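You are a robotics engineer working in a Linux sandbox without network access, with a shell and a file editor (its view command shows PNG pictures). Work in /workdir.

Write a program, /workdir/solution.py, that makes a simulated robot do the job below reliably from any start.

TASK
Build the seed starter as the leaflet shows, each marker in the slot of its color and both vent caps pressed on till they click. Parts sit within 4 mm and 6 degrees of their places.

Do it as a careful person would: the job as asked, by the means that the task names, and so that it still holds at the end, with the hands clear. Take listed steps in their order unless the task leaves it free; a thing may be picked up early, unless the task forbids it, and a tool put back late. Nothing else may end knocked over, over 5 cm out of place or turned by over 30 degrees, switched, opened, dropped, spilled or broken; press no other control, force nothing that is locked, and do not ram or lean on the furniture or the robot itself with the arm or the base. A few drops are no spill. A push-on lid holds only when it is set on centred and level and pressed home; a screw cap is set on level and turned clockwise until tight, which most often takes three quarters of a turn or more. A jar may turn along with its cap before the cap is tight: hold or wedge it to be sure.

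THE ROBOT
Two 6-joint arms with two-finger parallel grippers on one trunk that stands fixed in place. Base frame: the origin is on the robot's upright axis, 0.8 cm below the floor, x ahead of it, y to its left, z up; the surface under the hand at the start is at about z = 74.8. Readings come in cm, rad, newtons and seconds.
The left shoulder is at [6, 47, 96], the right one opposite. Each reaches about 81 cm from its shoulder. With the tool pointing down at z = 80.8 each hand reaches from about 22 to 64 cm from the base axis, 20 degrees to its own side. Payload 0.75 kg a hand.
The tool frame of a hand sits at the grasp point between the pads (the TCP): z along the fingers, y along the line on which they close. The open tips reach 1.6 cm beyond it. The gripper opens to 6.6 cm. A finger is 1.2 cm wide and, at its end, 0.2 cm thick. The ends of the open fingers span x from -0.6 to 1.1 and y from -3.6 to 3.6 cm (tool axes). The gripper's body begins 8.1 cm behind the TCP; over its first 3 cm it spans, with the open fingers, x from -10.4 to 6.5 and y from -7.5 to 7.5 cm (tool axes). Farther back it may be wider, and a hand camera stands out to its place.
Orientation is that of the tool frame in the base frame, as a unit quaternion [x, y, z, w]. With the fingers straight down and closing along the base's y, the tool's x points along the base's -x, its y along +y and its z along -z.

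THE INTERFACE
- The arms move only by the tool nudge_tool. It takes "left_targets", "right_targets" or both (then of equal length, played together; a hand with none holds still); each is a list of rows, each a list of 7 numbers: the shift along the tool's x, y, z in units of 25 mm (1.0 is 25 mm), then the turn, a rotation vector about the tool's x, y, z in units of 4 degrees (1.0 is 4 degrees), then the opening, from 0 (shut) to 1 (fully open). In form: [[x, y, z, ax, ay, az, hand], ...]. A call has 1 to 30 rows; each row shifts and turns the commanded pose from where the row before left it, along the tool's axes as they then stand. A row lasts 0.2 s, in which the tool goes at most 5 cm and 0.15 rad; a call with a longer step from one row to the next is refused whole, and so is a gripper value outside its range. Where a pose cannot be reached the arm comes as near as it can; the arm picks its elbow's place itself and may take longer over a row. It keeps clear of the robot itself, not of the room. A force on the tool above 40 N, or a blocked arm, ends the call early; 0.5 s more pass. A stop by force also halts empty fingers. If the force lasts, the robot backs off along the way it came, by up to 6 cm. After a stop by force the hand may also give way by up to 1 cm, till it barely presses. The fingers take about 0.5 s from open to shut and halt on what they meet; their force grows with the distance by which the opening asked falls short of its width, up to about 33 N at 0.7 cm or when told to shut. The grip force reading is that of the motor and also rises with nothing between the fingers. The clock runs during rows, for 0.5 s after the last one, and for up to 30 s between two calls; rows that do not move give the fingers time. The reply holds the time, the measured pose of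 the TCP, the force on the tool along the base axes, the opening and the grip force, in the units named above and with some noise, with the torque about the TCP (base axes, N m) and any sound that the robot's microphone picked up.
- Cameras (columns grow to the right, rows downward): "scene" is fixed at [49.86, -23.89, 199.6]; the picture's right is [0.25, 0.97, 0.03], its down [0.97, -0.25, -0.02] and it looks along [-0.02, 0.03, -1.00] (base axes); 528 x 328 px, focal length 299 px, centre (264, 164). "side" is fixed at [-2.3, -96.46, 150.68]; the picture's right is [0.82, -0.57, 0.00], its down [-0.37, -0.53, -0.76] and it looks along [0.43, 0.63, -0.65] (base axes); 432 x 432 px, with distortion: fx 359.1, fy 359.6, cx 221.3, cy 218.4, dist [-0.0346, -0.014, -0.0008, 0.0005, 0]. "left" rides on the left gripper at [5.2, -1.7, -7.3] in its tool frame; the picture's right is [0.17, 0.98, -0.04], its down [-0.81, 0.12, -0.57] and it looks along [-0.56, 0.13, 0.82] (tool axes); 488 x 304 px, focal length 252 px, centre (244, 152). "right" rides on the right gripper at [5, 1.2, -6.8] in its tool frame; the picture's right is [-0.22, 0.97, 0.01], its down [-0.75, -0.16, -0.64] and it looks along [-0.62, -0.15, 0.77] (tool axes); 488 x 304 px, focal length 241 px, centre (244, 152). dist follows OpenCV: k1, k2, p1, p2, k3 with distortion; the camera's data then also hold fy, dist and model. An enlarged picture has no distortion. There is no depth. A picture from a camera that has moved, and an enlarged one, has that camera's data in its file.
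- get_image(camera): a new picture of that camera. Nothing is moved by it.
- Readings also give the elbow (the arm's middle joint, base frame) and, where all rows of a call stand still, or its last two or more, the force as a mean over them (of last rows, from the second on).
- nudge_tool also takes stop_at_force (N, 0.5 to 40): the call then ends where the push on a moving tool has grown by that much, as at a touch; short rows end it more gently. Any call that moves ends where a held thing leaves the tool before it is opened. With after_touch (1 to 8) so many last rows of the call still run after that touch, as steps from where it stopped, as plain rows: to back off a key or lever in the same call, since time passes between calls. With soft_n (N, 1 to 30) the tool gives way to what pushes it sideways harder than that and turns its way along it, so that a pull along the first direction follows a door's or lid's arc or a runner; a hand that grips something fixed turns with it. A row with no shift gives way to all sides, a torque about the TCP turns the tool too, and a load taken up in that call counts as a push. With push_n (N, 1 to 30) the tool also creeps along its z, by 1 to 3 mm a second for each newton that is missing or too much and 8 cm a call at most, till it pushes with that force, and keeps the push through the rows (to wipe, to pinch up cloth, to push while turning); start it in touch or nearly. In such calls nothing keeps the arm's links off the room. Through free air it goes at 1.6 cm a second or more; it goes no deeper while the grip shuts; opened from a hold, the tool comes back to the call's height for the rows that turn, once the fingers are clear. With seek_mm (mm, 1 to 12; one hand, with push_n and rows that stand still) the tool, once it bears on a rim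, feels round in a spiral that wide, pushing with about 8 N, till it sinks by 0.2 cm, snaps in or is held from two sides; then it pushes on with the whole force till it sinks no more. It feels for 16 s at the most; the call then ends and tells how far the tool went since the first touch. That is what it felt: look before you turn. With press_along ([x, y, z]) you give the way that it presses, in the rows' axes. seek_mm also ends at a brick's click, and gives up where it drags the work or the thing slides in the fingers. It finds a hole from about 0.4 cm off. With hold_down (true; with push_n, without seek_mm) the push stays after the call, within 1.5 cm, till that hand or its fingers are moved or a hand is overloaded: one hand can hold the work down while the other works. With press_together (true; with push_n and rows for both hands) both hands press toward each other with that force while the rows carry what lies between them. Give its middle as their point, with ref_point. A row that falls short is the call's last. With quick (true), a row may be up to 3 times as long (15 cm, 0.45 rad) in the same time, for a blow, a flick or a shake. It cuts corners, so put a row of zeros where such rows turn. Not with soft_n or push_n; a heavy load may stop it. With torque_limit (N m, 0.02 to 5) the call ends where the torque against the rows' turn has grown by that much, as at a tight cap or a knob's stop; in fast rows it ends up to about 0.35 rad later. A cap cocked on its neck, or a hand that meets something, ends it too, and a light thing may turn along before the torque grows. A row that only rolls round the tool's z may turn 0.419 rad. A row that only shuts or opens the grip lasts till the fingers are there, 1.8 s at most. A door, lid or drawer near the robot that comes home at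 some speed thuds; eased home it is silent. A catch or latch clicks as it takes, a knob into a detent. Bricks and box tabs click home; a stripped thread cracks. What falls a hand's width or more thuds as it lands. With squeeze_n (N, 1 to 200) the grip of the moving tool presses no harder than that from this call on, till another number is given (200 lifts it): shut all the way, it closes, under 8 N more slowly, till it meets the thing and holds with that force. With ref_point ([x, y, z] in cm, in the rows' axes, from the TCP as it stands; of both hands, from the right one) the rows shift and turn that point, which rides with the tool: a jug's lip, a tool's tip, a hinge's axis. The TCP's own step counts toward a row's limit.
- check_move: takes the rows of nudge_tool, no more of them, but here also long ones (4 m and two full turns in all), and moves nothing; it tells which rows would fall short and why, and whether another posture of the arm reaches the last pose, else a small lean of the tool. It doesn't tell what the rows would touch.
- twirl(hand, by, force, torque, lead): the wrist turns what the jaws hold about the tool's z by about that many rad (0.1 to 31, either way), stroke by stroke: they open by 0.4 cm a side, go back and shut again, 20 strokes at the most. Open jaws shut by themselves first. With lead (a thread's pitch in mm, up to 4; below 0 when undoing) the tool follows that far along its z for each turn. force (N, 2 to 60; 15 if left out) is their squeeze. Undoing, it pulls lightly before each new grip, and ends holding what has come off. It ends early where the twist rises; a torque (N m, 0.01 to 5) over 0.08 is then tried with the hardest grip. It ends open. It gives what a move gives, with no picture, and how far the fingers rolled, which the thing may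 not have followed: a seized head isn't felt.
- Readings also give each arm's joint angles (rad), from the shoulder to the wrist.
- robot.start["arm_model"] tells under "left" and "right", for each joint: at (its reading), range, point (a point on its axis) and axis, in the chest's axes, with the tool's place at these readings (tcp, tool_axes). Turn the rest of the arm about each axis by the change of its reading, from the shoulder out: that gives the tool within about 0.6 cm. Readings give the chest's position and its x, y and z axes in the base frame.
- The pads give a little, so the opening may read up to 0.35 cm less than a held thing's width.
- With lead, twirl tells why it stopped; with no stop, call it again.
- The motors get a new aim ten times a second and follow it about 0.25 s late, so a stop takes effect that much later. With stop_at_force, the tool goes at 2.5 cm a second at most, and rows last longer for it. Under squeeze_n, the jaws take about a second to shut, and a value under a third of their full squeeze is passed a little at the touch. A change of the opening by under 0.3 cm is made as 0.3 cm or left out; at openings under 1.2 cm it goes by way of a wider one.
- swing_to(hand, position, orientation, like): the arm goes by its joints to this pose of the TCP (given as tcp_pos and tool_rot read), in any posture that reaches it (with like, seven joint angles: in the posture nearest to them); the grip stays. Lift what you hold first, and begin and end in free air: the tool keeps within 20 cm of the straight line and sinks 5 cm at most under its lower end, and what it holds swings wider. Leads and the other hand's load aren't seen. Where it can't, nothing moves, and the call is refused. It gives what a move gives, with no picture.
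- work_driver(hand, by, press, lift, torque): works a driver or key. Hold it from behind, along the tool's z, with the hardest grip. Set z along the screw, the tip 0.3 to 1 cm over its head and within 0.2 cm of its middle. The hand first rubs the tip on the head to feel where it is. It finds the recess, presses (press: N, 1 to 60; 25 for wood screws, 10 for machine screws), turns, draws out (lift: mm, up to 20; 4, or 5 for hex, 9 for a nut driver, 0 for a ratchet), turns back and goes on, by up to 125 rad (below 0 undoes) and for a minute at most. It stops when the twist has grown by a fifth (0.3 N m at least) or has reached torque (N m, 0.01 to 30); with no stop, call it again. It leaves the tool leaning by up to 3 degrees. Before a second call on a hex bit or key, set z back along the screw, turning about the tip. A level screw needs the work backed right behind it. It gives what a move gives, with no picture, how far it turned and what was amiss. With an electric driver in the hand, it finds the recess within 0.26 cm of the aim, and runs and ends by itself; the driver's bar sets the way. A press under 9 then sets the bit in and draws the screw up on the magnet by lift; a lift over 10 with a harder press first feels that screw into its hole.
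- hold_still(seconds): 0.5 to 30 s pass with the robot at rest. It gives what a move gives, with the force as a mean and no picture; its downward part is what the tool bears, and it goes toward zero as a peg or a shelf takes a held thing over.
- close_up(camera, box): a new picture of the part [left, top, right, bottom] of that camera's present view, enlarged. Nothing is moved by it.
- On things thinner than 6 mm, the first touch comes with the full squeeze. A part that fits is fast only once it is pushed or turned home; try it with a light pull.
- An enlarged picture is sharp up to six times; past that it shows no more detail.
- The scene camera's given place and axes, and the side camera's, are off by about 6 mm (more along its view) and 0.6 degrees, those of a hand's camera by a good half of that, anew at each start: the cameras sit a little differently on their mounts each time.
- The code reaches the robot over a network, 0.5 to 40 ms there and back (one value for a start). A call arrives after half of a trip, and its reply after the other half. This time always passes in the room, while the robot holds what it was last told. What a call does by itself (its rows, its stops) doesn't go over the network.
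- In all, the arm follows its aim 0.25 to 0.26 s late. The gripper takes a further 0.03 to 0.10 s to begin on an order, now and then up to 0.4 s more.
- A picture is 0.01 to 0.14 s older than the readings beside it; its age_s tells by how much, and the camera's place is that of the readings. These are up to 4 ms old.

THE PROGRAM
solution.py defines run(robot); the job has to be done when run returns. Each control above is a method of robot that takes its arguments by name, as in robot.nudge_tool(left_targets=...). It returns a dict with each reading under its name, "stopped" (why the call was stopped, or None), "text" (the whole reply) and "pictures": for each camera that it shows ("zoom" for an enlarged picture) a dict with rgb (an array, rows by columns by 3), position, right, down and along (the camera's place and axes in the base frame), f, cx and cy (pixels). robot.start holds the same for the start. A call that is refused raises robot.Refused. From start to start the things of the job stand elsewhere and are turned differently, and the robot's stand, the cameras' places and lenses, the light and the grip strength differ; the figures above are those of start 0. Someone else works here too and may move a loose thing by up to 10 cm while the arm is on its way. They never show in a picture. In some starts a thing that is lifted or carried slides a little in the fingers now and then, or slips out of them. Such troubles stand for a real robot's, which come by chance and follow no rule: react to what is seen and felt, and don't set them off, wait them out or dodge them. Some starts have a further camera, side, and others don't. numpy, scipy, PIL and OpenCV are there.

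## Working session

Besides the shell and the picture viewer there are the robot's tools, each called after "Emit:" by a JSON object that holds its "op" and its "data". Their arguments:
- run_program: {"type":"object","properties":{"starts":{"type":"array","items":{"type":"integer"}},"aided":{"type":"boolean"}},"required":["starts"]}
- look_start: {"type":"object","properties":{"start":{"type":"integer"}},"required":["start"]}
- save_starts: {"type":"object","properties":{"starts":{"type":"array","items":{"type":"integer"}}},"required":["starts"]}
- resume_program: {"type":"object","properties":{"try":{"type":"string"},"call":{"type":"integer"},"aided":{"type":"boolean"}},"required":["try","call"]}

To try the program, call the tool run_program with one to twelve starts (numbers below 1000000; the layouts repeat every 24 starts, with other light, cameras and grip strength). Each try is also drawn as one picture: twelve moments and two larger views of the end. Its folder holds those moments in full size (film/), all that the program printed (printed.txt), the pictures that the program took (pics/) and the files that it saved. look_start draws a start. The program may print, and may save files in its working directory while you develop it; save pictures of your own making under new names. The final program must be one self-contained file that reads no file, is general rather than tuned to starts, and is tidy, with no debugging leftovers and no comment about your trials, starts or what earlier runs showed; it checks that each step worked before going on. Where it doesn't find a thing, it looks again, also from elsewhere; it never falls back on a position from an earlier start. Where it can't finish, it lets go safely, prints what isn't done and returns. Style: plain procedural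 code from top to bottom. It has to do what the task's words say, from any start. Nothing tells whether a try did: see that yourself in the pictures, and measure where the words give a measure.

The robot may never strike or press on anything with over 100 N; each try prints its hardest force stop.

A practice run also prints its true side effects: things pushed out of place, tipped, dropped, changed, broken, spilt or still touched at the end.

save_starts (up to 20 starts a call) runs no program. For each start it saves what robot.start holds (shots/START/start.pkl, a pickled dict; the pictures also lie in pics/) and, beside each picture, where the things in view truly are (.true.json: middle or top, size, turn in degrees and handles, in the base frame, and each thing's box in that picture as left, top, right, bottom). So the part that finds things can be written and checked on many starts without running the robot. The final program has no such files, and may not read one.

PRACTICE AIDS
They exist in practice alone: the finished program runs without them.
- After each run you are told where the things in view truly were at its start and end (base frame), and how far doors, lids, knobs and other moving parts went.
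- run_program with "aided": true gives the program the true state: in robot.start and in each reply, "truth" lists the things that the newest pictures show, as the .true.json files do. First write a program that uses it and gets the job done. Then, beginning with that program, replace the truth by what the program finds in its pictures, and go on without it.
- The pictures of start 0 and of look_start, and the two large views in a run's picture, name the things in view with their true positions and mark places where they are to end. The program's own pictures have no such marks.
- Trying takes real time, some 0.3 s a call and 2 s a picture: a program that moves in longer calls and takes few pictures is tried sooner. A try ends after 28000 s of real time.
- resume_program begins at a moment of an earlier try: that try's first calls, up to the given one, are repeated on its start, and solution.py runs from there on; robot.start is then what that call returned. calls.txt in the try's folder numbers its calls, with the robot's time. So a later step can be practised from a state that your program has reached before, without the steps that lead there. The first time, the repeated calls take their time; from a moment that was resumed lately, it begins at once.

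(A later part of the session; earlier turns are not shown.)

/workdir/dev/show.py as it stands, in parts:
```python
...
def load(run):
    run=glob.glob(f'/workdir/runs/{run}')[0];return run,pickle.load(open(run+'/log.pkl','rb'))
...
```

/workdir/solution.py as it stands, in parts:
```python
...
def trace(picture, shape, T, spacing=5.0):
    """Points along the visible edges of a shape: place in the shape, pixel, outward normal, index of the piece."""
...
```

```bash
cd /workdir && cat src/b_shapes.py && cat dev/cyc.py dev/pushes.py dev/force.py mke && ls bak
```

```text
# ---------------------------------------------------------------- the parts, as convex pieces

# A tone is a colour to compare with, and how much lightness counts in that. For the tone "any", every edge counts.
TONES = {
    "pale": ((190, 215, 255), 0.0), "white": ((255, 255, 255), 1.0), "dark": ((0, 0, 0), 1.0),
    "bright": ((900, 850, 600), 1.0), "green": ((0, 110, 45), 0.0), "clay": ((200, 55, 25), 0.2),
    "red": ((200, 0, 5), 0.0), "yellow": ((225, 210, 0), 0.0), "lime": ((30, 190, 15), 0.0),
    "orange": ((250, 110, 0), 0.0), "pink": ((255, 180, 245), 1.0), "blue": ((20, 90, 240), 0.0),
}
COLOURS = ("red", "yellow", "lime", "orange", "pink", "blue")
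SOCKETS = [(x, y) for x in (-10.78, 10.78) for y in (-3.6, 3.6)]
HOLES = [(x, y) for y in (3.6, -3.6) for x in (-6.8, 0.0, 6.8)]
SLOTS = [(x, y) for y in (7.18, -7.18) for x in (-6.8, 0.0, 6.8)]
MARKER_HEIGHT = 5.6
RINGS = [(-7.5, 0.0), (7.5, 0.0)]
RACK_PITCH, RACK_FLOOR = 4.2, 0.8


def piece(corners, tone, rank=1, facing=None, through=0):
    """A piece hides edges of no higher rank (rank 0 hides none); with facing, only seen from that side.

    With through, the piece is one mouth of a hole and shows only inside the piece that many places on.
    """
    return {"corners": np.asarray(corners, float), "tone": tone, "rank": rank, "facing": facing, "through": through}


def moved(shape, T, scale=1.0):
    return [dict(part, corners=carry(T, part["corners"] * scale),
                 facing=None if part["facing"] is None else T[:3, :3] @ part["facing"]) for part in shape]


def shiny(shape):
    """Seen from near by, pale parts mirror their surroundings, so that only their outline tells."""
    return [dict(part, tone="any") if part["tone"] == "pale" else part for part in shape if part["tone"] != "white"]


def above(shape, level):
    return [dict(part, corners=np.maximum(part["corners"], [-np.inf, -np.inf, level])) for part in shape]


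def lathe(*profile):
    angles = np.linspace(0, 2 * np.pi, 36, endpoint=False)
    return np.array([(r * np.cos(a), r * np.sin(a), z) for r, z in profile for a in angles])


def block(half_x, half_y, heights, x=0.0, y=0.0, rounding=0.0):
    corners = []
    for sx, sy, z in itertools.product((1, -1), (1, -1), heights):
        for a in np.linspace(0, np.pi / 2, 4 if rounding else 1):
            corners.append((x + sx * (half_x - rounding + rounding * np.cos(a)), y + sy * (half_y - rounding + rounding * np.sin(a)), z))
        corners += [(x + sx * u, y + sy * half_y, z) for u in np.arange(1.2, half_x - 1.5, 2.4)]
        corners += [(x + sx * half_x, y + sy * v, z) for v in np.arange(1.2, half_y - 1.5, 2.4)]
    return np.array(corners)


def finger_shape(width, length=5.6):
    tip = np.array([(x, width / 2 + y, 1.6) for x in (-0.2, 0.82) for y in (0.045, 0.22)])
    taper = np.array([(x, y, -1) for x in (-0.4, 0.17) for y in (0.119, 0.53)])
    return [piece(np.vstack([tip, tip + length * taper]) * [1, side, 1], "dark") for side in (1, -1)]


def socket_shape():
    return [piece(lathe((1.15, 1.74)), "bright"), piece(lathe((0.76, 1.65)), "dark", 2)]


def hole_shape():
    return [piece(lathe((2.37, 0.0)), "any", 0, through=1), piece(lathe((2.37, 0.5)), "any", 0, through=-1)]


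def slot_shape(colour):
    return [piece(block(2.21, 0.61, [0.5]), colour), piece(block(0.96, 0.5, [0.5, 1.68], rounding=0.08), colour),
            piece(block(0.655, 0.2, [1.68]), "dark", 2)]


def ring_shape():
    return [piece(lathe((1.1, 7.25), (1.1, 8.05)), "green"),
            piece(lathe((0.84, 7.25)), "pale", 2, through=1), piece(lathe((0.84, 8.05)), "pale", 2, through=-1)]


def spread(shapes, places):
    return [part for shape, (x, y) in zip(shapes, places) for part in moved(shape, flat(x, y, 0))]


def reservoir_shape():
    outline = np.vstack([block(12.7, 9.2, [0], rounding=1.0), block(13.02, 9.53, [2.45], rounding=1.3), block(12.85, 9.36, [2.8], rounding=1.15)])
    walls = [piece(block(0.1, 9.0, [1.0, 2.85], x=side * 12.4), None, 3, (side, 0, 0)) for side in (1, -1)]
    walls += [piece(block(12.5, 0.1, [1.0, 2.85], y=side * 8.9), None, 3, (0, side, 0)) for side in (1, -1)]
    return [piece(outline, "green", 0), piece(block(9.2, 7.0, [0.32]), "white", 0)] + walls + spread([socket_shape()] * 4, SOCKETS)


def deck_shape():
    return ([piece(block(12.5, 9.0, [0, 1.1]), "dark", 0), piece(block(2.5, 0.4, [0.5, 2.6]), None, 3)]
            + spread([hole_shape()] * 6, HOLES) + spread(map(slot_shape, COLOURS), SLOTS))


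def dome_shape(capped):
    handle = np.vstack([block(2.17, 0.75, [7.35, 9.3], rounding=0.3), block(1.97, 0.55, [7.25, 9.5], rounding=0.15)])
    vent = moved(cap_shape(), flat(0, 0, 7.25)) if capped else ring_shape()
    return [piece(handle, "green"), piece(block(12.0, 8.5, [0, 7.05], rounding=0.6), "pale", 0)] + spread([vent] * 2, RINGS)


def leg_shape():
    return [piece(lathe((0.65, 0), (0.7, 0.05), (0.7, 3.95), (0.65, 4.0)), "pale"), piece(lathe((0.42, 3.7), (0.42, 4.6), (0.15, 5.2)), "pale")]


def pot_shape():
    return [piece(lathe((1.84, 0), (2.28, 4.85)), "clay"), piece(lathe((2.5, 4.85), (2.5, 6.2)), "clay"),
            piece(lathe((2.33, 5.65)), "dark", 2, UP, 1), piece(lathe((2.33, 6.2)), "dark", 2, UP, -1)]


def marker_shape(colour):
    return [piece(block(0.6, 0.15, [0, 3.6]), colour), piece(block(1.5, 0.15, [3.4, MARKER_HEIGHT]), colour)]


def cap_shape():
    return [piece(lathe((1.55, 0), (1.55, 1.17), (1.35, 1.37)), "pale"), piece(lathe((1.48, 1.3)), "white", 2)]


def shape_of(world, thing):
    makers = {"reservoir": reservoir_shape, "deck": deck_shape, "leg": leg_shape, "pot": pot_shape, "cap": cap_shape,
              "dome": lambda: dome_shape(world["capped"]), "marker": lambda: marker_shape(thing["colour"])}
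    return moved(makers[thing["kind"]](), np.eye(4), world["scale"])


# The room that each part takes up, as convex lumps.
LUMPS = {
    "reservoir": [block(12.7, 9.2, [0, 0.3])] + [block(0.3, 9.4, [0, 2.8], x=x) for x in (-12.7, 12.7)]
    + [block(12.9, 0.3, [0, 2.8], y=y) for y in (-9.2, 9.2)] + [lathe((1.15, 0), (1.15, 1.74)) + (x, y, 0) for x, y in SOCKETS],
    "deck": [block(12.5, 9.0, [0, 0.5]), block(2.5, 0.4, [0, 2.6])] + [block(0.96, 0.5, [0, 1.68], x, y) for x, y in SLOTS],
    "dome": [block(12.0, 8.5, [0, 7.25]), block(2.2, 0.75, [7.25, 9.5])],
    "rack": [block(12.8, 2.2, [0, 0.8])] + [block(1.3, 0.7, [0, 2.3], x * RACK_PITCH) for x in np.arange(-2.5, 3)],
    "leg": [lathe((0.7, 0), (0.7, 4.0), (0.2, 5.2))[::6]],
    "pot": [lathe((1.85, 0), (2.5, 4.8), (2.5, 6.2))[::3]],
    "marker": [np.vstack([block(0.6, 0.15, [0]), block(1.5, 0.15, [3.4, 5.6])])],
    "cap": [lathe((1.55, 0), (1.55, 1.37))[::4]],
}
# The ways in which a small part can rest on a level top, about its middle.
RESTS = {
    "leg": [np.eye(4), pose((-2.4, 0, 0.7), (0, np.pi / 2, 0))],
    "pot": [np.eye(4), pose((-3.3, 0, 1.83), (0, np.pi / 2 - 0.135, 0))],
    "marker": [pose((0, 2.8, 0.15), (np.pi / 2, 0, 0))],
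    "cap": [np.eye(4)],
}


def sized(world, T):
    """A pose within a part, for the size that the parts have."""
    return flat(*T[:3, 3] * (world["scale"] - 1)) @ T


"""cyc.py RUN... : marker cycle in brief"""
import sys;sys.path.insert(0,'/workdir/dev')
from show import *
NM=['tomato','squash','basil','carrot','radish','aster'];V=os.environ.get('V')
for r in sys.argv[1:]:
    run,L=load(r.replace('_','_start'));S=['-']*6;st={}
    for i,c in enumerate(L['log'],1):
        for x in c.get('r',{}).get('truth') or []:
            if x['name'].endswith('marker'):S[NM.index(x['name'].split()[0])]=str(min(int(x['tilt']),9))
        st[i]=''.join(S)
    o=r+':';last='------';mode=None;n=0
    for l in open(run+'/trace.txt'):
        w=l.split()
        if len(w)<2 or not w[0].isdigit():continue
        t=None;i=int(w[0])
        if w[1]=='PICK' and w[2] in('dome','cap'):t=(' pushes %d'%n if n else '')+'\n %d %s%s w%s'%(i,w[2],'>'*(w[-1]=='None'),w[-3]);n=0
        elif w[1]=='lean' and w[2]=='face':n+=1
        elif w[1]=='lean' and w[2]=='veil':s=np.array(w[4:]+[0],int);t=' '+w[3][0]+'SuUuS'[s.argmax()%5]+('%d'%s.max())*int(s.max()<75)
        elif w[1]=='lean' and w[2]=='step':t=''.join(' '+x for x in w[3:]) if V else ' '+w[-1][:-1]
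        elif w[1]=='lean' and w[2]=='dropped':t=' drop@'+w[3]
        elif w[1] in('felt','down') and 'dome' in o:t=' '+w[1]
        elif 'heard' in l and 'dome' in o:t=' '+re.findall(r'heard: ([^|\n]*)',l)[0]
        elif 'FAILED' in l:t=' '+w[1]+'!'
        elif w[1]=='END':t=' END %d %ss'%(i,w[3])
        if t is not None:
            if st.get(i,last)!=last:last=st[i];t=' <%s>'%last+t if '\n' in t else t+' <%s>'%last
            o+=t
    print(o)
import sys;sys.path.insert(0,'/workdir/dev')
from show import *
NM=dict(red='tomato',yellow='squash',lime='basil',orange='carrot',pink='radish',blue='aster')
from collections import defaultdict
M=defaultdict(list);P=[];V=[]
for r in sys.argv[1:]:
    run,L=load(r.replace('_','_start'))
    def tr(i,c):
        for k in (i-1,i-2,i-3):
            for x in L['log'][k].get('r',{}).get('truth') or []:
                if x['name']==NM[c]+' marker':return int(x['tilt'])
    face=None
    for l in open(run+'/trace.txt'):
        w=l.split()
        if len(w)<3:continue
        if w[1]=='STRAIGHT':c=w[2];face=None
        elif w[1]=='lean' and w[2]=='face':face=float(w[3])
        elif w[1]=='lean' and w[2]=='veil':
            s=np.array(w[4:],int);k=s.argmax()%5 if len(s) else -1;t=tr(int(w[0]),w[3])
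            V.append('%s:%d'%(t,s.max()) + ('' if t is not None and (k in(0,4))==(t>4) else '!%s'%s))
        elif w[1]=='lean' and len(w)==3 and w[2][-1].isdigit():
            t=tr(int(w[0]),c);v=float(w[2]);M[t].append(abs(v))
            if face is not None:P.append((face,last,v*np.sign(last),t));face=None
            last=v
for t in M:print(t,len(M[t]),np.percentile(M[t],[0,10,50,90,100]).round(1))
print(' '.join('%.2f:%.0f>%.1f(%s)'%(f,abs(a),b,t) for f,a,b,t in sorted(P,key=lambda p:p[0])))
print(*V)
_G['n'] = 0
@_wrap('is_slumped')
def _(f, world, marker):
    r = f(world, marker); k = _G['n'] // 6; _G['n'] += 1
    return k < 3
./mk 052_118 786 052_112 797 052_119 774 052_120 809 052_121 715 052_122 725
src10
src11
src12
src5
src6
src7
src8
src9
```

```bash
cd /workdir && ls runs | tail -22 | tr '\n' ' ' && for r in $(ls runs | grep -E '^06[0-2]_' | sed 's/_start/_/' | grep -v png); do python3 dev/cyc.py $r; done; cat mk; cat src/z_log.py
```

```text
052_start118 052_start119 052_start120 052_start121 052_start122 053_start118 054_start118 055_start118 056_start118 057_start118 058_start118 059_start118 060_start118 061_start112 062_start119 063_start119 064_start119 065_start119 066_start119 067_start119 068_start119 069_start119 #!/bin/bash
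# mk [RUN_START CALL]...: with arguments, the program resumes from the world noted at that call; UNTIL=kind stops there
cd /workdir; cat src/[a-y]_*.py src/z_log.py > solution.py
if [ -n "$1" ]; then python3 - "$@" >> solution.py <<'P'
import sys,pickle,zlib,base64
sys.path.insert(0,'/workdir/dev')
from paints import *
R={}
for r,call in zip(sys.argv[1::2],sys.argv[2::2]):
    run,L=load(r.replace('_','_start'));call=int(call)
    w=pickle.loads([w for n,w in L['worlds'] if n==call][-1])
    sc=dict(L['start']['pictures']['scene']);sc['rgb']=sc['rgb']*0
    j,v=list(views(run,L))[1];v=v();w1=wat(L,j+12);learn_paints(w1,v)
    w['paints']={k:np.uint8(x*20+.5) for k,x in w1['paints'].items()}
    R[[c['r']['clock'] for c in L['log'][:call] if 'clock' in c.get('r',{})][-1]]=(pickle.dumps(w),sc,L['start']['arm_model'])
print('_RES=%r'%base64.b64encode(zlib.compress(pickle.dumps(R))))
print('''_R=_pickle.loads(__import__('zlib').decompress(__import__('base64').b64decode(_RES)));_run2=run
def run(robot):
    _G['w'],sc,am=_R[min(_R,key=lambda t:abs(t-robot.start['clock']))];_G['start']=dict(pictures=dict(scene=sc),arm_model=am)
    if 'left_tcp_pos' not in robot.start:_G['start']=dict(robot.hold_still(seconds=.5),**_G['start'])
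    _run2(robot)
def get_bearings(world):
    w=_pickle.loads(_G['w']);world['scene']['place']=w.pop('eye');_G['world']=world
    for a,b in zip(world['arms'],w.pop('arms')):a.update(b);take_readings(a,a['robot'].start);a['view']=dict(make_picture(a['robot'].get_image(camera=a['side'])['pictures'][a['side']]),place=a['mount'])
    world.update(w);world['paints']={k:np.float32(x/20) for k,x in w['paints'].items()};map_room(world,None);world['top']=widened(paint(np.zeros(MAP_CELLS,np.uint8),world['corners'],1),.6);return True''')
P
fi
[ -n "$UNTIL" ] && cat >> solution.py <<P
@_wrap('fill_seats')
def _(f, world, kind):
    if kind == '$UNTIL': raise world['robot'].Refused('enough')
    f(world, kind)
P
[ -n "$DROPS" ] && echo "_DROPS.update($DROPS)" >> solution.py
python3 -m pyflakes solution.py 2>/dev/null | grep -v "redefinition\|_" | head; python3 -c "import ast;ast.parse(open('/workdir/solution.py').read())"


import pickle as _pickle, time as _time, traceback as _tb, sys as _sys
np.set_printoptions(precision=2, suppress=True, linewidth=200)
_G = {}
class _Logged:
    def __init__(s, robot):
        s.r = robot; s.start = dict(robot.start, **_G.get('start', {})); s.Refused = robot.Refused; s.log = []; s.notes = []; s.fits = []; s.lines = []; s.worlds = []
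    def __getattr__(s, name):
        def f(**kw):
            t = _time.time()
            try: r = getattr(s.r, name)(**kw)
            except s.Refused as e:
                s.log.append(dict(name=name, kw=kw, refused=str(e))); _say('REFUSED', e); raise
            rec = {k: v for k, v in r.items() if k != 'pictures'}
            rec['pictures'] = {c: {a: b for a, b in p.items() if a != 'rgb'} for c, p in r.get('pictures', {}).items()}
            s.log.append(dict(name=name, kw=kw, r=rec, dt=_time.time() - t))
            for p in r.get('pictures', {}).values(): p['id'] = len(s.log)
            if name == 'nudge_tool':
                odd = [l for l in r['text'].split('\n') if not l.startswith(('clock', 'left_', 'right_', 'chest', 'left joints', 'right joints', 'stops so'))]
                if odd: _say('  TEXT', ' | '.join(odd).replace('tool went since the first touch', '').replace('stopped in row ', 'stop ').replace(' and bears again, or is held from two sides', '')[:200])
            return r
        return f
def _say(*a):
    L = _G['L']; L.lines.append('%d %s' % (len(L.log), ' '.join(('%.2f' % x) if isinstance(x, (float, np.floating)) else ' '.join(str(x).split()).replace('[ ', '[').replace(' ]', ']') if isinstance(x, np.ndarray) else str(x) for x in a)))
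def _wrap(name):
    def deco(g):
        if name in globals():
            f = globals()[name]
            globals()[name] = lambda *a, **k: g(f, *a, **k)
    return deco
@_wrap('make_picture')
def _(f, data): return dict(f(data), id=data.get('id'))
@_wrap('locate')
def _(f, pictures, shape, T, *a, **k):
    r = f(pictures, shape, T, *a, **k)
    if pictures[0].get('id'):
        who = _sys._getframe(2).f_code.co_name; L = _G['L']
        if _G.get('quiet'): return r
        L.fits.append(dict(who=who, at=len(L.log), pics=[dict(id=p['id'], place=p['place'], screens=list(p['screens'])) for p in pictures], shape=shape, T=T, a=a, k=k, r=r))
        d = twist(inv(T) @ r['pose'])
        if who not in ('inspect_load', '<genexpr>', 'gapes'): _say('    fit#%d' % (len(L.fits) - 1), who, r['share'], r['count'], d[:3], np.degrees(d[3:]).round(1))
    return r
for _n in ('locate_best', 'locate_marker'):
    @_wrap(_n)
    def _(f, p, shape, T, *a, **k):
        _G['quiet'] = 1; r = f(p, shape, T, *a, **k); _G['quiet'] = 0; who = _sys._getframe(2).f_code.co_name.replace('<genexpr>', 'confirm'); L = _G['L']; d = twist(inv(T) @ r['pose'])
        L.fits.append(dict(who=who, at=len(L.log), pics=[dict(id=p['id'], place=p['place'], screens=list(p['screens']))], shape=shape, T=T, a=a, k=k, r=r))
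        _say('    fit#%d' % (len(L.fits) - 1), who, r['share'], r['count'], d[:3], np.degrees(d[3:]).round(1)); return r
@_wrap('inspect_load')
def _(f, world, arm, *a, **kw):
    h = arm['hold']; n = len(_G['L'].fits); r = f(world, arm, *a, **kw); d = twist(inv(h) @ arm['hold']); F = _G['L'].fits
    k = min(range(n, len(F)), key=lambda k: abs(F[k]['r']['pose'] - tool_at(arm) @ arm['hold']).sum())
    _say('    fit#%d' % k, 'load' if k == n else 'SLID', F[k]['r']['share'], F[k]['r']['count'], d[:3], np.degrees(d[3:]).round(1)); return r
def _snap(world):
    w = {k: v for k, v in world.items() if k not in ('robot', 'scene', 'room', 'top', 'paints')}
    w['arms'] = [{k: v for k, v in a.items() if k not in ('robot', 'view')} for a in world['arms']]; w['eye'] = world['scene']['place']
    _G['L'].worlds.append((len(_G['L'].log), _pickle.dumps(w)))
def _name(t): return t.get('colour', t['kind'])
@_wrap('survey')
def _(f, world, *a):
    old = {id(t): (t, pose_of(t)[:3, 3].copy()) for t in world['things']}
    f(world, *a); _snap(world)
    new = [_name(t) + '(%.0f,%.0f%s)' % (*pose_of(t)[:2, 3], ' lying' * int(tilt_of(pose_of(t)) > .5)) for t in world['things'] if not any(_name(o) == _name(t) and size(p - pose_of(t)[:3, 3]) < .7 for o, p in old.values())]
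    _say('SURVEY', len(world['things']), *(new if old else []), *['%s z%.1f t%.2f' % (_name(t), t['pose'][2, 3] - world['table'], tilt_of(t['pose'])) for t in world['things'] if t.get('fallen')])
@_wrap('least_squares')
def _(f, *a, **k):
    r = f(*a, **k); _G['ls'] = r; return r
@_wrap('get_bearings')
def _(f, world):
    _G['world'] = world
    r = f(world); n = len(world['errors'])
    _say('CAL table', world['table'], 'scale %.4f' % world['scale'], 'prior', size(world['errors']), 'tool', world['errors'][13:16], world['errors'][32:35], 'res', size(_G['ls'].fun[n:].reshape(-1, 6)).round().astype(int))
    return r
@_wrap('pick')
def _(f, world, plan):
    t = plan['thing']; _snap(world)
    _say('PICK', _name(t), plan['arm']['side'], pose_of(t)[:2, 3].round(), 'lean', np.pi - tilt_of(plan['grip']), 'w', plan['width'], 'to', plan.get('number'))
    r = f(world, plan); _say(' picked' if r else ' PICK FAILED', 'width', plan['arm']['width']); return r
@_wrap('look_around')
def _(f, world, kind):
    n = len(_G['L'].log); f(world, kind)
    if len(_G['L'].log) > n: _snap(world); _say('AROUND', kind, *['%s %s %.2f' % (_name(t), t['pose'][:3, 3].round(1), t.get('score', 0)) for t in loose(world, kind)])
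_DROPS = {}
@_wrap('send')
def _(f, arm, aims, **k):
    t = arm['load']
    if t and _DROPS.get(t['kind']) and len(aims) > 11 and _sys._getframe(3).f_code.co_name == 'cross_over' and not t.get('was') and arm['width'] > .4:
        t['was'] = 1
        if _DROPS[t['kind']].pop(0):
            n = int(np.random.default_rng().integers(5, len(aims) - 4)); f(arm, aims[:n]); _say('DROP', t['kind'], (tool_at(arm) @ arm['hold'])[:3, 3].round())
            arm['opening'] = min(6.6, arm['gauge'] + 1); f(arm, aims[n:n + 3]); arm['opening'] = 0; f(arm, [arm['aim']] * 4); return False
    r = f(arm, aims, **k); _G['L'].log[-1].update(aim=aims[-1], q=arm['q']); return r
for _n in ('place', 'set_down', 'slide', 'press_home'):
    @_wrap(_n)
    def _(f, *a, _n=_n):
        r = f(*a); _say(' ' + _n, 'ok' if r else 'FAILED'); return r
_run = run
def run(robot):
    L = _G['L'] = _Logged(robot); t0 = _time.time()
    try:
        _run(L)
        w = _G['world']; look_down(w, w['arms'][0], pose_of(all_of(w, 'reservoir')[0])[:3, 3] + 8 * UP)
    except Exception:
        _say(_tb.format_exc()[-900:]); print(_tb.format_exc()[-120:])
    finally:
        _say('END real %.0f cpu %.0f' % (_time.time() - t0, _time.process_time()))
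        if 'world' in _G: _snap(_G['world'])
        st = dict(L.start); st['pictures'] = {c: dict(p) for c, p in st['pictures'].items()}
        _pickle.dump(dict(log=L.log, notes=L.notes, fits=L.fits, worlds=L.worlds, start=st), open('log.pkl', 'wb'))
        open('trace.txt', 'w').write('\n'.join(L.lines) + '\n')Traceback (most recent call last):
  File "/workdir/dev/cyc.py", line 20, in <module>
    elif w[1]=='lean' and w[2]=='dropped':t=' drop@'+w[3]
                                                     ~^^^
IndexError: list index out of range
Traceback (most recent call last):
  File "/workdir/dev/cyc.py", line 20, in <module>
    elif w[1]=='lean' and w[2]=='dropped':t=' drop@'+w[3]
                                                     ~^^^
IndexError: list index out of range
Traceback (most recent call last):
  File "/workdir/dev/cyc.py", line 20, in <module>
    elif w[1]=='lean' and w[2]=='dropped':t=' drop@'+w[3]
                                                     ~^^^
IndexError: list index out of range
```

```bash
cd /workdir && python3 dev/pushes.py 069_119 | cut -c1-2500; python3 dev/cyc.py 069_119; ls dev
```

```text
6 190 [4.4 5.2 5.6 5.7 5.9]
2 37 [1.5 1.7 1.8 2.3 2.8]
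1 48 [0.3 0.9 1.3 1.7 1.9]
None 63 [0.6 1.3 4.8 5.6 5.7]
4 11 [3.1 3.3 3.5 3.8 4. ]
3 10 [2.5 2.6 2.9 3.  3. ]
5 16 [3.5 4.  4.2 4.4 4.6]
0 32 [0.  0.1 0.4 0.9 1. ]
8 1 [7.2 7.2 7.2 7.2 7.2]
-0.42:1>5.5(6) -0.41:1>5.5(None) -0.41:3>5.6(6) -0.40:2>5.6(6) -0.37:3>5.4(6) -0.37:1>5.8(6) -0.37:2>5.5(6) -0.37:1>5.4(6) -0.36:4>5.6(None) -0.36:2>5.5(6) -0.36:1>5.5(6) -0.35:2>2.2(2) -0.34:3>5.6(None) -0.34:3>5.6(6) -0.34:1>5.6(6) -0.33:5>5.7(None) -0.33:2>5.5(6) -0.32:3>5.7(None) -0.32:2>5.7(6) -0.32:2>5.6(6) -0.31:2>5.5(6) -0.31:2>5.5(6) -0.31:2>5.5(None) -0.31:3>5.7(6) -0.31:3>5.6(6) -0.30:4>5.4(6) -0.29:4>5.6(6) -0.29:4>5.5(6) -0.28:3>3.0(3) -0.28:2>5.6(None) -0.28:2>5.3(6) -0.27:2>1.8(2) -0.27:1>0.9(0) -0.27:1>5.8(6) -0.27:4>5.5(6) -0.27:1>5.3(6) -0.27:1>5.6(None) -0.27:2>5.5(6) -0.26:4>5.6(6) -0.26:2>5.6(6) -0.26:5>5.5(6) -0.26:4>5.6(None) -0.25:1>5.6(6) -0.25:1>5.5(6) -0.25:4>5.5(6) -0.24:2>5.7(6) -0.24:2>5.6(6) -0.23:1>5.5(6) -0.23:3>5.5(None) -0.22:1>5.3(6) -0.22:1>5.2(6) -0.22:4>5.5(6) -0.21:3>5.6(6) -0.20:4>5.4(6) -0.18:1>5.5(None) -0.18:4>5.5(6) -0.17:6>-5.7(6) -0.06:5>-2.9(3) -0.05:6>5.6(6) -0.04:5>-5.8(6) -0.04:6>-2.7(None) -0.03:6>-5.5(6) -0.02:6>-2.3(2) -0.02:6>-2.1(2) -0.01:5>-5.7(6) 0.00:5>-1.6(1) 0.00:6>5.7(6) 0.00:5>5.0(6) 0.01:6>-2.3(2) 0.01:6>-1.7(None) 0.01:6>-1.8(2) 0.01:5>-2.2(2) 0.02:6>-1.8(1) 0.02:6>-1.3(None) 0.02:5>-2.9(3) 0.02:6>-2.0(None) 0.02:5>-5.9(6) 0.02:5>-5.8(6) 0.04:6>-1.3(1) 0.04:5>5.5(6) 0.04:6>-1.4(1) 0.04:4>-2.3(2) 0.05:5>5.3(6) 0.05:6>-1.7(2) 0.05:6>-2.1(2) 0.05:6>4.3(5) 0.06:6>5.5(6) 0.06:5>-1.7(2) 0.06:6>3.5(None) 0.06:6>-0.8(1) 0.06:4>-1.5(2) 0.06:5>-1.7(1) 0.06:6>0.6(1) 0.07:6>-1.5(1) 0.07:6>-1.2(1) 0.07:6>-1.5(1) 0.08:6>-1.1(1) 0.08:5>3.1(None) 0.08:6>-1.8(2) 0.09:6>-2.2(2) 0.09:6>-1.1(None) 0.09:5>2.6(3) 0.09:6>0.4(1) 0.09:6>3.3(4)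 0.09:6>7.2(8) 0.09:4>-1.8(2) 0.09:6>-1.3(None) 0.09:5>-1.3(None) 0.09:6>-1.1(1) 0.09:6>-0.3(0) 0.10:6>3.9(None) 0.10:5>-1.9(2) 0.10:6>5.5(None) 0.10:5>-1.7(1) 0.10:6>-1.3(1) 0.10:6>-1.2(1) 0.10:6>-0.7(None) 0.10:5>5.2(6) 0.10:6>3.7(4) 0.10:6>-0.3(0) 0.10:6>-0.9(1) 0.10:6>-1.5(None) 0.11:5>-1.7(1) 0.11:6>5.8(6) 0.11:5>3.7(None) 0.11:6>-1.7(2) 0.11:6>-1.1(1) 0.11:6>-1.3(1) 0.12:6>0.3(1) 0.12:6>-2.5(2) 0.13:5>4.4(5) 0.13:6>-0.2(0) 0.13:6>-1.7(1) 0.13:6>0.2(0) 0.13:6>-1.1(None) 0.13:6>-0.4(0) 0.13:6>-1.2(1) 0.14:6>5.1(6) 0.14:6>-1.3(None) 0.14:6>3.8(4) 0.14:5>3.1(4) 0.14:6>3.5(4) 0.14:6>-0.6(None) 0.15:6>-1.1(1) 0.15:6>0.0(0) 0.15:6>-1.2(1) 0.15:6>-1.3(1) 0.16:6>-1.6(1) 0.16:5>-0.9(0) 0.16:6>5.0(None) 0.16:6>5.7(6) 0.16:6>-0.4(0) 0.16:6>-0.6(0) 0.17:6>5.6(6) 0.17:5>4.4(6) 0.17:6>5.7(6) 0.17:5>3.5(5) 0.17:5>3.7(None) 0.17:6>4.1(None) 0.17:5>-1.5(1) 0.18:6>4.4(5) 0.18:6>4.1(5) 0.19:4
6:97 6:97 6:84 6:91 6:93 6:96 6:97 6:96 6:95 2:93 0:97 0:99 6:91 6:99 6:88 0:98 6:90 6:89 1:94 6:95 0:95 0:88 1:100 0:93
069_119: lS <666666> bS yS pS rS oS
 21 dome> w4.05 <010000> pushes 51
 655 dome w4.05 85 68 <060000> 67 68 64 64 35 39 39 40 42 38 33 30 16 <161110> drop@22 <066020> lS <066026> bS yS pu rU oU
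 742 dome> w4.05 <122020> pushes 55
 1427 dome w4.05 85 86 78 <222020> 76 <622020> 75 78 76 70 71 71 68 71 66 63 72 70 70 73 55 53 70 68 68 71 71 71 71 72 72 71 73 72 70 71 71 41 <613320> 40 <603420> 88 <606620> 88 89 49 47 <606630> 41 <606620> 37 37 <606630> 37 37 37 37 38 37 <707730> 37 38 37 37 34 <727770> 18 <858880> 18 drop@33 <666610> lS <666606> bS yS pU rS oS
 1625 dome> w4.05 <000011> pushes 65
 2409 dome w4.05 89 65 <000001> 52 <000011> 50 <000001> 37 32 <000101> 25 <100001> drop@22 <100011> lU <101006> bS yU pU ru oU END 2493 3772s
M.pkl
V.pkl
an1.py
an10.py
an11.py
an12.py
an2.py
an3.py
an4.py
an5.py
an6.py
an7.py
an8.py
an9.py
base0.py
bites.py
c2.py
c3.py
c4.py
cal_005_start0.pkl
cal_005_start3.pkl
cal_005_start7.pkl
conf.py
cs.py
cw.py
cyc.py
d1.py
d2.py
dd.py
desync.py
desync2.py
dims.py
domeoff.py
e1.py
ed.py
ends.py
errs.pkl
exp2.py
exp3.py
exp4.py
exp5.py
exp6.py
exp7.py
exp8.py
exp_cal.py
far.py
fit0.py
force.py
h1.py
ikerr.py
j1.py
j10.py
j2.py
j3.py
j4.py
j5.py
j6.py
j7.py
j8.py
j9.py
jt.py
jt2.py
k1.py
k2.py
kin0.py
lag.py
leaf.py
m2.py
m3.py
m_finger.py
m_parts.py
mkx
mos.py
mp.py
mspot.py
mtest.py
mtest2.py
mtest3.py
opens.py
ov.py
p1.py
p2.py
p3.py
p4.py
paints.py
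paints2.py
paints3.py
pp
pushes.py
rack.py
rdx.py
replan.py
resurvey.py
s1.py
s2.py
s3.py
s4.py
seq.py
show.py
slidstat.py
slips.py
sv24.pkl
sv25.pkl
sv26.pkl
sv27.pkl
sv28.pkl
sv29.pkl
sv30.pkl
sv31.pkl
sv32.pkl
sv33.pkl
sv34.pkl
sv35.pkl
sv36.pkl
sv37.pkl
sv38.pkl
sv39.pkl
sv40.pkl
sv41.pkl
sv42.pkl
sv43.pkl
sv44.pkl
sv45.pkl
sv46.pkl
sv47.pkl
sw.py
tilts.py
tr.py
tv24.pkl
tv25.pkl
tv26.pkl
tv27.pkl
tv28.pkl
tv29.pkl
tv30.pkl
tv31.pkl
tv32.pkl
tv33.pkl
tv34.pkl
tv35.pkl
tv36.pkl
tv37.pkl
tv38.pkl
tv39.pkl
tv40.pkl
tv41.pkl
tv42.pkl
tv43.pkl
tv44.pkl
tv45.pkl
tv46.pkl
tv47.pkl
veil.py
vis0.py
wch.py
```

```bash
cd /workdir && sed -i "s/t=' drop@'+w\[3\]/t=' drop@'+''.join(w[3:4])/" dev/cyc.py && for r in 057_118 058_118 059_118 060_118 061_112 062_119; do python3 dev/cyc.py $r | cut -c1-330; done; grep -n "lean step" runs/062_start119/trace.txt | head -12
```

```text
057_118: <666212>
 316 dome w1.49 END 372 833s <666646>
058_118: <223123>
 125 dome w1.49 drop@ <666603> END 179 397s
059_118: <66666->
 2 dome> w1.49 <203122> pushes 6
 131 dome w1.49 drop@ <606660>
 227 dome> w1.49 <212100> pushes 8
 376 dome w1.49 drop@ <262100> place!
 434 dome w1.49 PICK!
 451 dome w4.26 PICK!
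 468 dome w1.49 down <666667> felt END 504 1080s <666666>
060_118: <66666->
 2 dome> w4.26 <002110> pushes 9
 178 dome w4.26 -0.0 0.0 0.0 -0.0 -0.0 <002160> -0.0 -0.0 drop@
 236 dome> w4.26 <002200> pushes 1
 317 dome w4.26 0.0 -0.0 0.0 0.0 0.0 0.0 drop@ <002600> END 367 784s
061_112: lS <66666-> bS yS pS rS42 oS
 24 dome> w4.18 <01103-> pushes 7
 158 dome w4.18 0.03 -0.03 -0.02 0.04 0.04 0.07 0.07 0.07 0.06 0.05 -0.04 -0.03 -0.05 -0.01 0.02 0.03 0.03 drop@ lu bU yu pu ru oU
 284 dome> w1.46 <02202-> pushes 1
 359 dome w1.46 0.02 0.03 0.03 0.03 0.03 0.04 drop@ <06602-> lS bU yS pu ru oU
 429 dome> w4.18 <02102-> pushes 3
 530 dome w4.18 -0.07 0.1 0.1 0.02 0.01 0.01 -0.01 -0. 0. <02002-> 0. <02102-> drop@ <03102-> lU bU yu pu ru oU
 612 dome> w1.46 <01102-> pushes 1
 687 dome w1.46 0.05 0.07 <06002-> 0.07 <06102-> 0.07 <06002-> 0.08 0.09 <06004-> drop@ lU bU yS pu ru oU END 755 1281s
062_119: lS <66666-> bS yS pS rS oS
 21 dome> w4.05 <10210-> pushes 6
 154 dome w4.05 0. 0.04 0.04 0.04 0.03 <00210-> 0.04 <00260-> 0.04 <10260-> 0.04 -0.04 <61460-> -0.05 <60460-> 0.02 <60660-> -0.01 0.03 0.04 0.04 0.04 0.04 0.05 <70760-> 0.05 <60660-> 0.05 <70760-> 0.08 <60660-> 0.01 0.02 0.04 0.03 0.05 0.06 0.08 0.09 0.09 felt <17320-> lS <06561-> bU yS pU rU oS
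 343 dome> w1.41 <02011-> pushes 9
 510 dome w1.41 0.16 -0.08 0.04 0.05 0.02 0.03 0.01 <11063-> drop@ <10066-> lu <11066-> bu yu pS rU oS
 584 dome> w4.05 <00022-> pushes 2
 677 dome w4.05 0.03 0.03 0.04 0.02 0.03 -0.01 -0.01 <00032-> -0.02 -0.02 -0.04 drop@ lU bU yU pu rU ou
 754 dome> w1.41 <00212-> pushes 6
 887 dome w1.41 0.05 -0.02 0. 0.02 -0. -0.02 -0. 0.02 -0. -0.06 0.07 <00262-> -0.02 -0.02 0.02 0.05 0.09 0.05 -0.03 0.02 0.04 0.1 0.11 -0.07 -0.07 -0.09 -0.07 drop@ <00362-> lu bU yU pU63 rU oS END 1085 2148s
168:183    lean step [0. 0.06 1.42 0.03 0.04 0.]
171:185    lean step [0.26 -0.05 0.87 0.02 -0.05 0.04]
174:187    lean step [0.18 0. 0.88 0.04 -0.01 0.04]
177:189    lean step [0.18 -0.01 0.88 0.03 -0.02 0.04]
180:191    lean step [0.19 -0.02 0.71 0.01 -0.02 0.03]
183:193    lean step [0.33 -0.13 0.7 -0.11 -0.09 0.04]
186:195    lean step [0.32 -0.12 0.69 -0.11 -0.07 0.04]
189:197    lean step [0.31 -0.11 0.67 -0.15 -0.12 0.04]
192:199    lean step [0.15 -0.32 0.35 -0.41 -0.02 -0.04]
195:201    lean step [0.13 -0.33 0.36 -0.42 -0.02 -0.05]
209:226    lean step [-0.08 0.03 1.06 -0.01 -0.03 0.02]
212:231    lean step [0.04 0.03 1.02 -0.01 -0.1 -0.01]
```

```bash
cd /workdir && ls runs/062_start119 && ls runs/062_start119/*.py; python3 - <<'E'
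import sys;sys.path.insert(0,'/workdir/dev')
from show import *
run,L=load('062_start119')
for c in L['log'][60:120]:
    t=c.get('r',{}).get('truth')
    if t and len(t)>8:
        for x in t[:14]: print({k:v for k,v in x.items() if k not in('box',)})
        break
E
```

```text
calls.txt
film
film.png
log.pkl
pics
printed.txt
solution.py
trace.txt
runs/062_start119/solution.py
{'name': 'water reservoir', 'centre': [44.8, -4.9, 75.6], 'size': [24.5, 17.9, 2.8], 'yaw': -106.0, 'tilt': 0, 'foot_top_z': [74.2, 77.1]}
{'name': 'deck leg', 'centre': [38.8, -13.7, 77.1], 'size': [1.3, 1.3, 4.9], 'yaw': -61.0, 'tilt': 0, 'foot_top_z': [74.6, 79.5]}
{'name': 'deck leg', 'centre': [44.3, 5.8, 77.1], 'size': [1.3, 1.3, 4.9], 'yaw': 101.0, 'tilt': 0, 'foot_top_z': [74.6, 79.5]}
{'name': 'deck leg', 'centre': [50.9, 4.0, 77.1], 'size': [1.3, 1.3, 4.9], 'yaw': 30.0, 'tilt': 0, 'foot_top_z': [74.6, 79.5]}
{'name': 'deck leg', 'centre': [45.3, -15.5, 77.1], 'size': [1.3, 1.3, 4.9], 'yaw': -115.0, 'tilt': 0, 'foot_top_z': [74.6, 79.5]}
{'name': 'pot deck', 'centre': [44.9, -4.8, 79.6], 'size': [23.5, 16.9, 2.4], 'yaw': -106.0, 'tilt': 0, 'foot_top_z': [78.4, 80.8]}
{'name': 'sown pot', 'centre': [49.8, 0.7, 77.6], 'size': [4.7, 4.7, 5.8], 'yaw': 65.0, 'tilt': 2, 'foot_top_z': [74.6, 80.6]}
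{'name': 'tomato marker', 'centre': [53.4, -0.5, 81.5], 'size': [2.8, 0.3, 5.3], 'yaw': -106.0, 'tilt': 6, 'foot_top_z': [78.8, 84.1]}
{'name': 'sown pot', 'centre': [41.6, -3.9, 77.5], 'size': [4.7, 4.7, 5.8], 'yaw': 4.0, 'tilt': 0, 'foot_top_z': [74.6, 80.4]}
{'name': 'squash marker', 'centre': [51.6, -6.6, 81.5], 'size': [2.8, 0.3, 5.3], 'yaw': -106.0, 'tilt': 6, 'foot_top_z': [78.8, 84.1]}
{'name': 'sown pot', 'centre': [43.3, 2.3, 77.5], 'size': [4.7, 4.7, 5.8], 'yaw': 85.0, 'tilt': 0, 'foot_top_z': [74.6, 80.4]}
{'name': 'basil marker', 'centre': [49.8, -12.8, 81.5], 'size': [2.8, 0.3, 5.3], 'yaw': -105.0, 'tilt': 2, 'foot_top_z': [78.8, 84.1]}
{'name': 'sown pot', 'centre': [48.3, -5.6, 77.5], 'size': [4.7, 4.7, 5.8], 'yaw': -80.0, 'tilt': 0, 'foot_top_z': [74.6, 80.4]}
{'name': 'carrot marker', 'centre': [40.3, 3.2, 81.5], 'size': [2.8, 0.3, 5.3], 'yaw': -106.0, 'tilt': 6, 'foot_top_z': [78.8, 84.1]}
```

```bash
cd /workdir && python3 - <<'E'
import glob,re
for r in sorted(glob.glob('runs/04[89]_start*/trace.txt')+glob.glob('runs/052_start*/trace.txt')):
    on=False;o=r.split('/')[1][:3]+'_'+r.split('start')[1][:3]
    for l in open(r):
        w=l.split()
        if len(w)<2:continue
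        if w[1]=='PICK':on=w[2]=='dome' and w[-1]!='None';o+=(' |w'+w[-3])*on
        elif on and w[1] in('pecks','down','felt','seated','NOT'):o+=' '+w[1][:4]+(w[2] if w[1]=='pecks' else '')+re.findall(r'\[[^\]]*\]',l)[0].replace('0.','.')
    print(o[:260])
E
grep -n "def ease_into" -A32 runs/062_start119/solution.py; grep -n "wobbly" -B6 -A6 src/e_plan.py; cat src/f_travel.py | sed -n 1,53p
```

```text
048_106 |w1.45 peck8[.13 .13 -.26] down[.29 .19 .19] seat[-.1 .05 .19 -.01 .03 -.] peck3[.1 .15 -.22] felt[.89 .45 -.25 .01 -.04 -.01] seat[.42 .13 -.18 -.01 . -.01]
048_107 |w1.43 NOT[.97 .05 2.16] NOT[.18 .63 2.01] NOT[.17 .08 .74] NOT[.22 -.22 .58] NOT[.23 .16 2.18] peck4[.36 .26 .22] felt[.66 .46 .75 .02 -.03 .02] peck2[.34 .33 .21] felt[.68 .65 .56 .02 -.03 .] felt[.88 .77 .54 .04 -.05 .] peck3[.18 .1 .12] felt[.25 .2
048_108 |w1.46 peck4[.03 .13 -.49] down[.21 .14 -.03] seat[.14 .08 -.07 -. . -.]
048_109 |w1.41 peck3[.23 . -.25] down[.22 -. -.11] seat[.21 -.02 -.17 . -. .]
048_110 |w1.54 peck5[-.43 .03 .13] felt[-.63 .15 .6 .01 .03 -.03] peck3[-.13 -.01 -.51] down[-.3 .07 .02] seat[-.2 . .04 -. . -.]
048_111 |w1.40 peck3[-.17 -.09 -.38] down[-.32 .02 -.03] seat[-.13 .13 -.05 . -.01 .]
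049_112
049_113 |w1.44 peck3[.08 -.1 -.5] peck4[.27 -.03 .07] felt[.73 -.01 .28 -. -.06 -.] felt[1.27 -.14 .23 -.01 -.09 -.] peck3[.12 -. -.38] peck4[.54 .01 .16] felt[1.1 .04 .67 -. -.04 .01] peck3[.14 .06 -.46] peck3[.3 .09 -.16] felt[.63 -. .34 -.01 -.05 .01] peck2
049_114 |w1.40 peck2[.01 -.1 -.52] peck3[.17 -.05 -.16] felt[.67 -.19 -.03 -. -.02 .] seat[.28 -.09 -.02 .01 .01 .01]
049_115 |w1.51 peck3[.27 .09 -.63] peck4[.36 -.04 -.08] felt[.54 .41 .36 -.01 -.04 -.01] felt[.93 .35 .34 -.02 -.05 -.01] peck3[.13 -.05 -.4] peck3[.13 -. -.5] down[.09 .04 .02] seat[.11 -.04 -.01 . . -.]
049_116 |w1.50 peck3[.15 .07 -.51] peck6[.25 .21 -.13] felt[.66 .41 .27 .01 -.03 -.03] felt[.92 .51 .26 .02 -.06 -.04] peck3[.19 .24 -.41] peck2[.17 .07 -.25] felt[.71 .41 -.04 -. -.04 -.04] seat[.2 .19 -.01 -.01 .01 -.03]
049_117 |w1.42 peck3[.31 -.17 -.13] peck3[.13 -.05 -.55] down[.31 -.15 -.06] seat[.22 -.03 -. -. . -.]
052_112 |w1.46 peck2[.23 -.07 -.43] peck6[.16 -.03 -.35] down[.27 -.11 .19] seat[-.01 -.13 .26 -. .03 .] peck2[.22 -.05 -.24] peck8[.18 .04 -.45] down[.21 -.03 -.07] seat[.18 -.13 .02 -. -. .]
052_118 |w1.49 peck3[.23 .23 -.52] peck7[.04 .16 -.48] down[.21 .28 .03] seat[.21 .24 .09 . . .01]
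052_119 |w4.05 peck1[-.14 .02 -.5] peck6[-.12 .07 -.31] down[. .02 -.04] seat[.04 .08 -.04 .01 -. .]
052_120 |w1.54 peck2[.23 -.09 -.42] peck3[.15 . -.33] down[.35 -.07 .23] felt[.84 -.12 -.21 -.01 -.04 .01] seat[.35 -.06 -.23 -.01 . .01]
052_121 |w1.42 peck2[.09 .13 -.5] peck2[.13 .1 -.48] down[.19 .2 -.02] seat[.18 .05 -.03 -. . -.]
052_122 |w1.39 peck3[.05 -.17 -.45] peck7[.11 .02 -.09] felt[.11 -.29 .01 -.05 -.03 -.01] seat[.02 -.02 -.06 -.02 -.01 .]
2037:def ease_into(world, arm, host, seat, target):
2038-    """Lower the dome round the markers without jolting the deck, and release it just over its seat. Tells whether it has got there."""
2039-    if not home_in(world, arm, arm["hold"], raised(target, MARKER_HEIGHT * world["scale"] + 1.2), 0.12):
2040-        return False
2041-    for height in (5.5, 4.5, 3.5, 2.5, 1.8, 1.3):
2042-        if not ease(arm, angles_for(arm, raised(target, height) @ inv(arm["hold"])) - arm["q"], 4) or not holding(arm):
2043-            return False
2044-        if height in (4.5, 1.3):
2045-            target = seat_through_dome(world, arm, host, seat)
2046-        if gap_to(arm, target) > height + 1:
2047-            return False
2048-    _say('   lean stage', (miss_of(arm, target) * [1, 1, 1, 8.5, 12, 12]), arm["width"])
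2049-    set_grip(arm, 0.0, 3)
2050-    for step in range(10):
2051-        target = seat_through_dome(world, arm, host, seat)
2052-        _say('   lean step', (miss_of(arm, target) * [1, 1, 1, 8.5, 12, 12]))
2053-        if gap_to(arm, target) < 0.33 or not holding(arm):
2054-            set_grip(arm, arm["gauge"] + 1.2)
2055-            _say('   lean dropped')
2056-            return True
2057-        for attempt in range(8):
2058-            miss = miss_of(arm, target)
2059-            if size(miss[[0, 1, 5]] * [1, 1, 10]) < 0.09 + 0.005 * attempt or miss[2] < 0.9:
2060-                break
2061-            sway(arm, arm["hold"][:3, 3], -0.7 * target[:3, :2] @ miss[:2], -0.7 * miss[5])
2062-        shift(arm, -0.2 * UP, stride=0.1)
2063-    set_grip(arm, 0.0)
2064-    return False
2065-
2066-
2067-def lookout(world, arm, host, seat):
2068-    """A tool pose near the seat at which the load leaves the seat, or the part that has it, in view."""
2069-    thing, target = arm["load"], pose_of(host) @ seat
97-    grips = []
98-    for (point, yaw, width, drawback), lean in itertools.product(holds, leans / 8):
99-        grip = hand_pose(np.multiply(point, world["scale"]), yaw, lean) @ pose(-PINCH - 0.4 * (drawback >= BY_THE_TIPS) * UP)
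100-        if holds == [BY_THE_EDGES]:
101-            grip[1, 3] += np.sign(lean) * (0.03 - (np.sign(lean) * carry(grip, finger_points(0))[:, 1]).max())
102-        blind = kind in ("leg", "marker") and lean < 0
103:        wobbly = kind == "dome" and world["capped"] and yaw != CROSSWISE
104-        slant = (2.5 if sliding or lying or kind in AMOUNTS else 6) * (lean - best_view) ** 2
105:        grips.append({"poses": symmetries(kind) @ grip, "width": width * world["scale"], "cost": drawback + blind + 2 * wobbly + min(slant, 5)})
106-    return grips
107-
108-
109-def map_cells(points):
110-    return ((points[..., :2] - MAP_CORNER) / CELL).round().astype(np.int32).clip(0, np.array(MAP_CELLS, np.int32) - 1)
111-
# ---------------------------------------------------------------- getting about


def hand_points(world, arm):
    """The outer points of a hand and of what it holds, in the tool's frame."""
    points = [HAND_BODY, finger_points(jaw_width(arm)), finger_points(max(jaw_width(arm), arm["opening"]))]
    if arm["load"]:
        points += [carry(arm["hold"], lump * world["scale"] * [share, share, 1])
                   for lump in LUMPS[arm["load"]["kind"]] for share in (1, 0.75, 0.5, 0.25)]
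    return np.vstack(points)


def cross_over(world, arm, goal):
    """Rise, swing across above everything and come down at the goal, keeping a load low and over the table."""
    heights, points = height_maps(world)[2], hand_points(world, arm)
    arc = tool_at(arm, np.linspace(arm["q"], angles_for(arm, goal, LOWEST[2]), 50))
    inward = (arm["shoulder"] - arc[:, :3, 3]) * [1, 1, 0] * np.sin(np.linspace(0, np.pi, len(arc)))[:, None]
    ways = []
    for tuck in (0, 0.07, 0.15, 0.25, 0.35, -0.1, -0.25, -0.5):
        way = arc.copy()
        way[:, :3, 3] += tuck * inward
        spare = np.minimum(headroom(heights, way, points), trunk_room(way))
        floor = min((way[:, 2, 3] - spare).max() + 2, world["table"] + 36)
        way[:, 2, 3] = np.maximum(way[:, 2, 3], floor)
        exposed = 1 - map_value(world["top"], way[:, :3, 3]).mean() if arm["load"] else 0
        ways.append((floor + 15 * abs(tuck) + 30 * exposed + 40 * np.isinf(strain(arm, way)).mean(), way))
    way = min(ways, key=lambda option: option[0])[1]
    stride = 3 if arm["load"] else 4.2
    return follow(arm, paced(arm, line(arc[0], way[0]), stride) + paced(arm, way, stride) + paced(arm, line(way[-1], goal), 2.5))


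def step_over(world, arm, goal):
    """Go straight to a goal that is about above or below the tool, else across."""
    tool = tool_at(arm)
    near = size((goal - tool)[:2, 3]) + 8 * size(turn_of(inv(tool) @ goal)) < 2.2
    return glide(arm, goal, stride=1.2) if near else cross_over(world, arm, goal)


def park(world, arm):
    """Fold an arm between the shoulders, where it hides nothing from the scene camera."""
    sign = np.sign(arm["shoulder"][1])
    for _ in range(2):
        if not arm["parked"]:
            arm["parked"] = cross_over(world, arm, hand_pose(arm["shoulder"] * [1, 1, 0] + [0, -25 * sign, 102], -sign * np.pi / 2))


def travel(world, arm, goal):
    for other in world["arms"]:
        if other is not arm:
            park(world, other)
    return cross_over(world, arm, goal)
```

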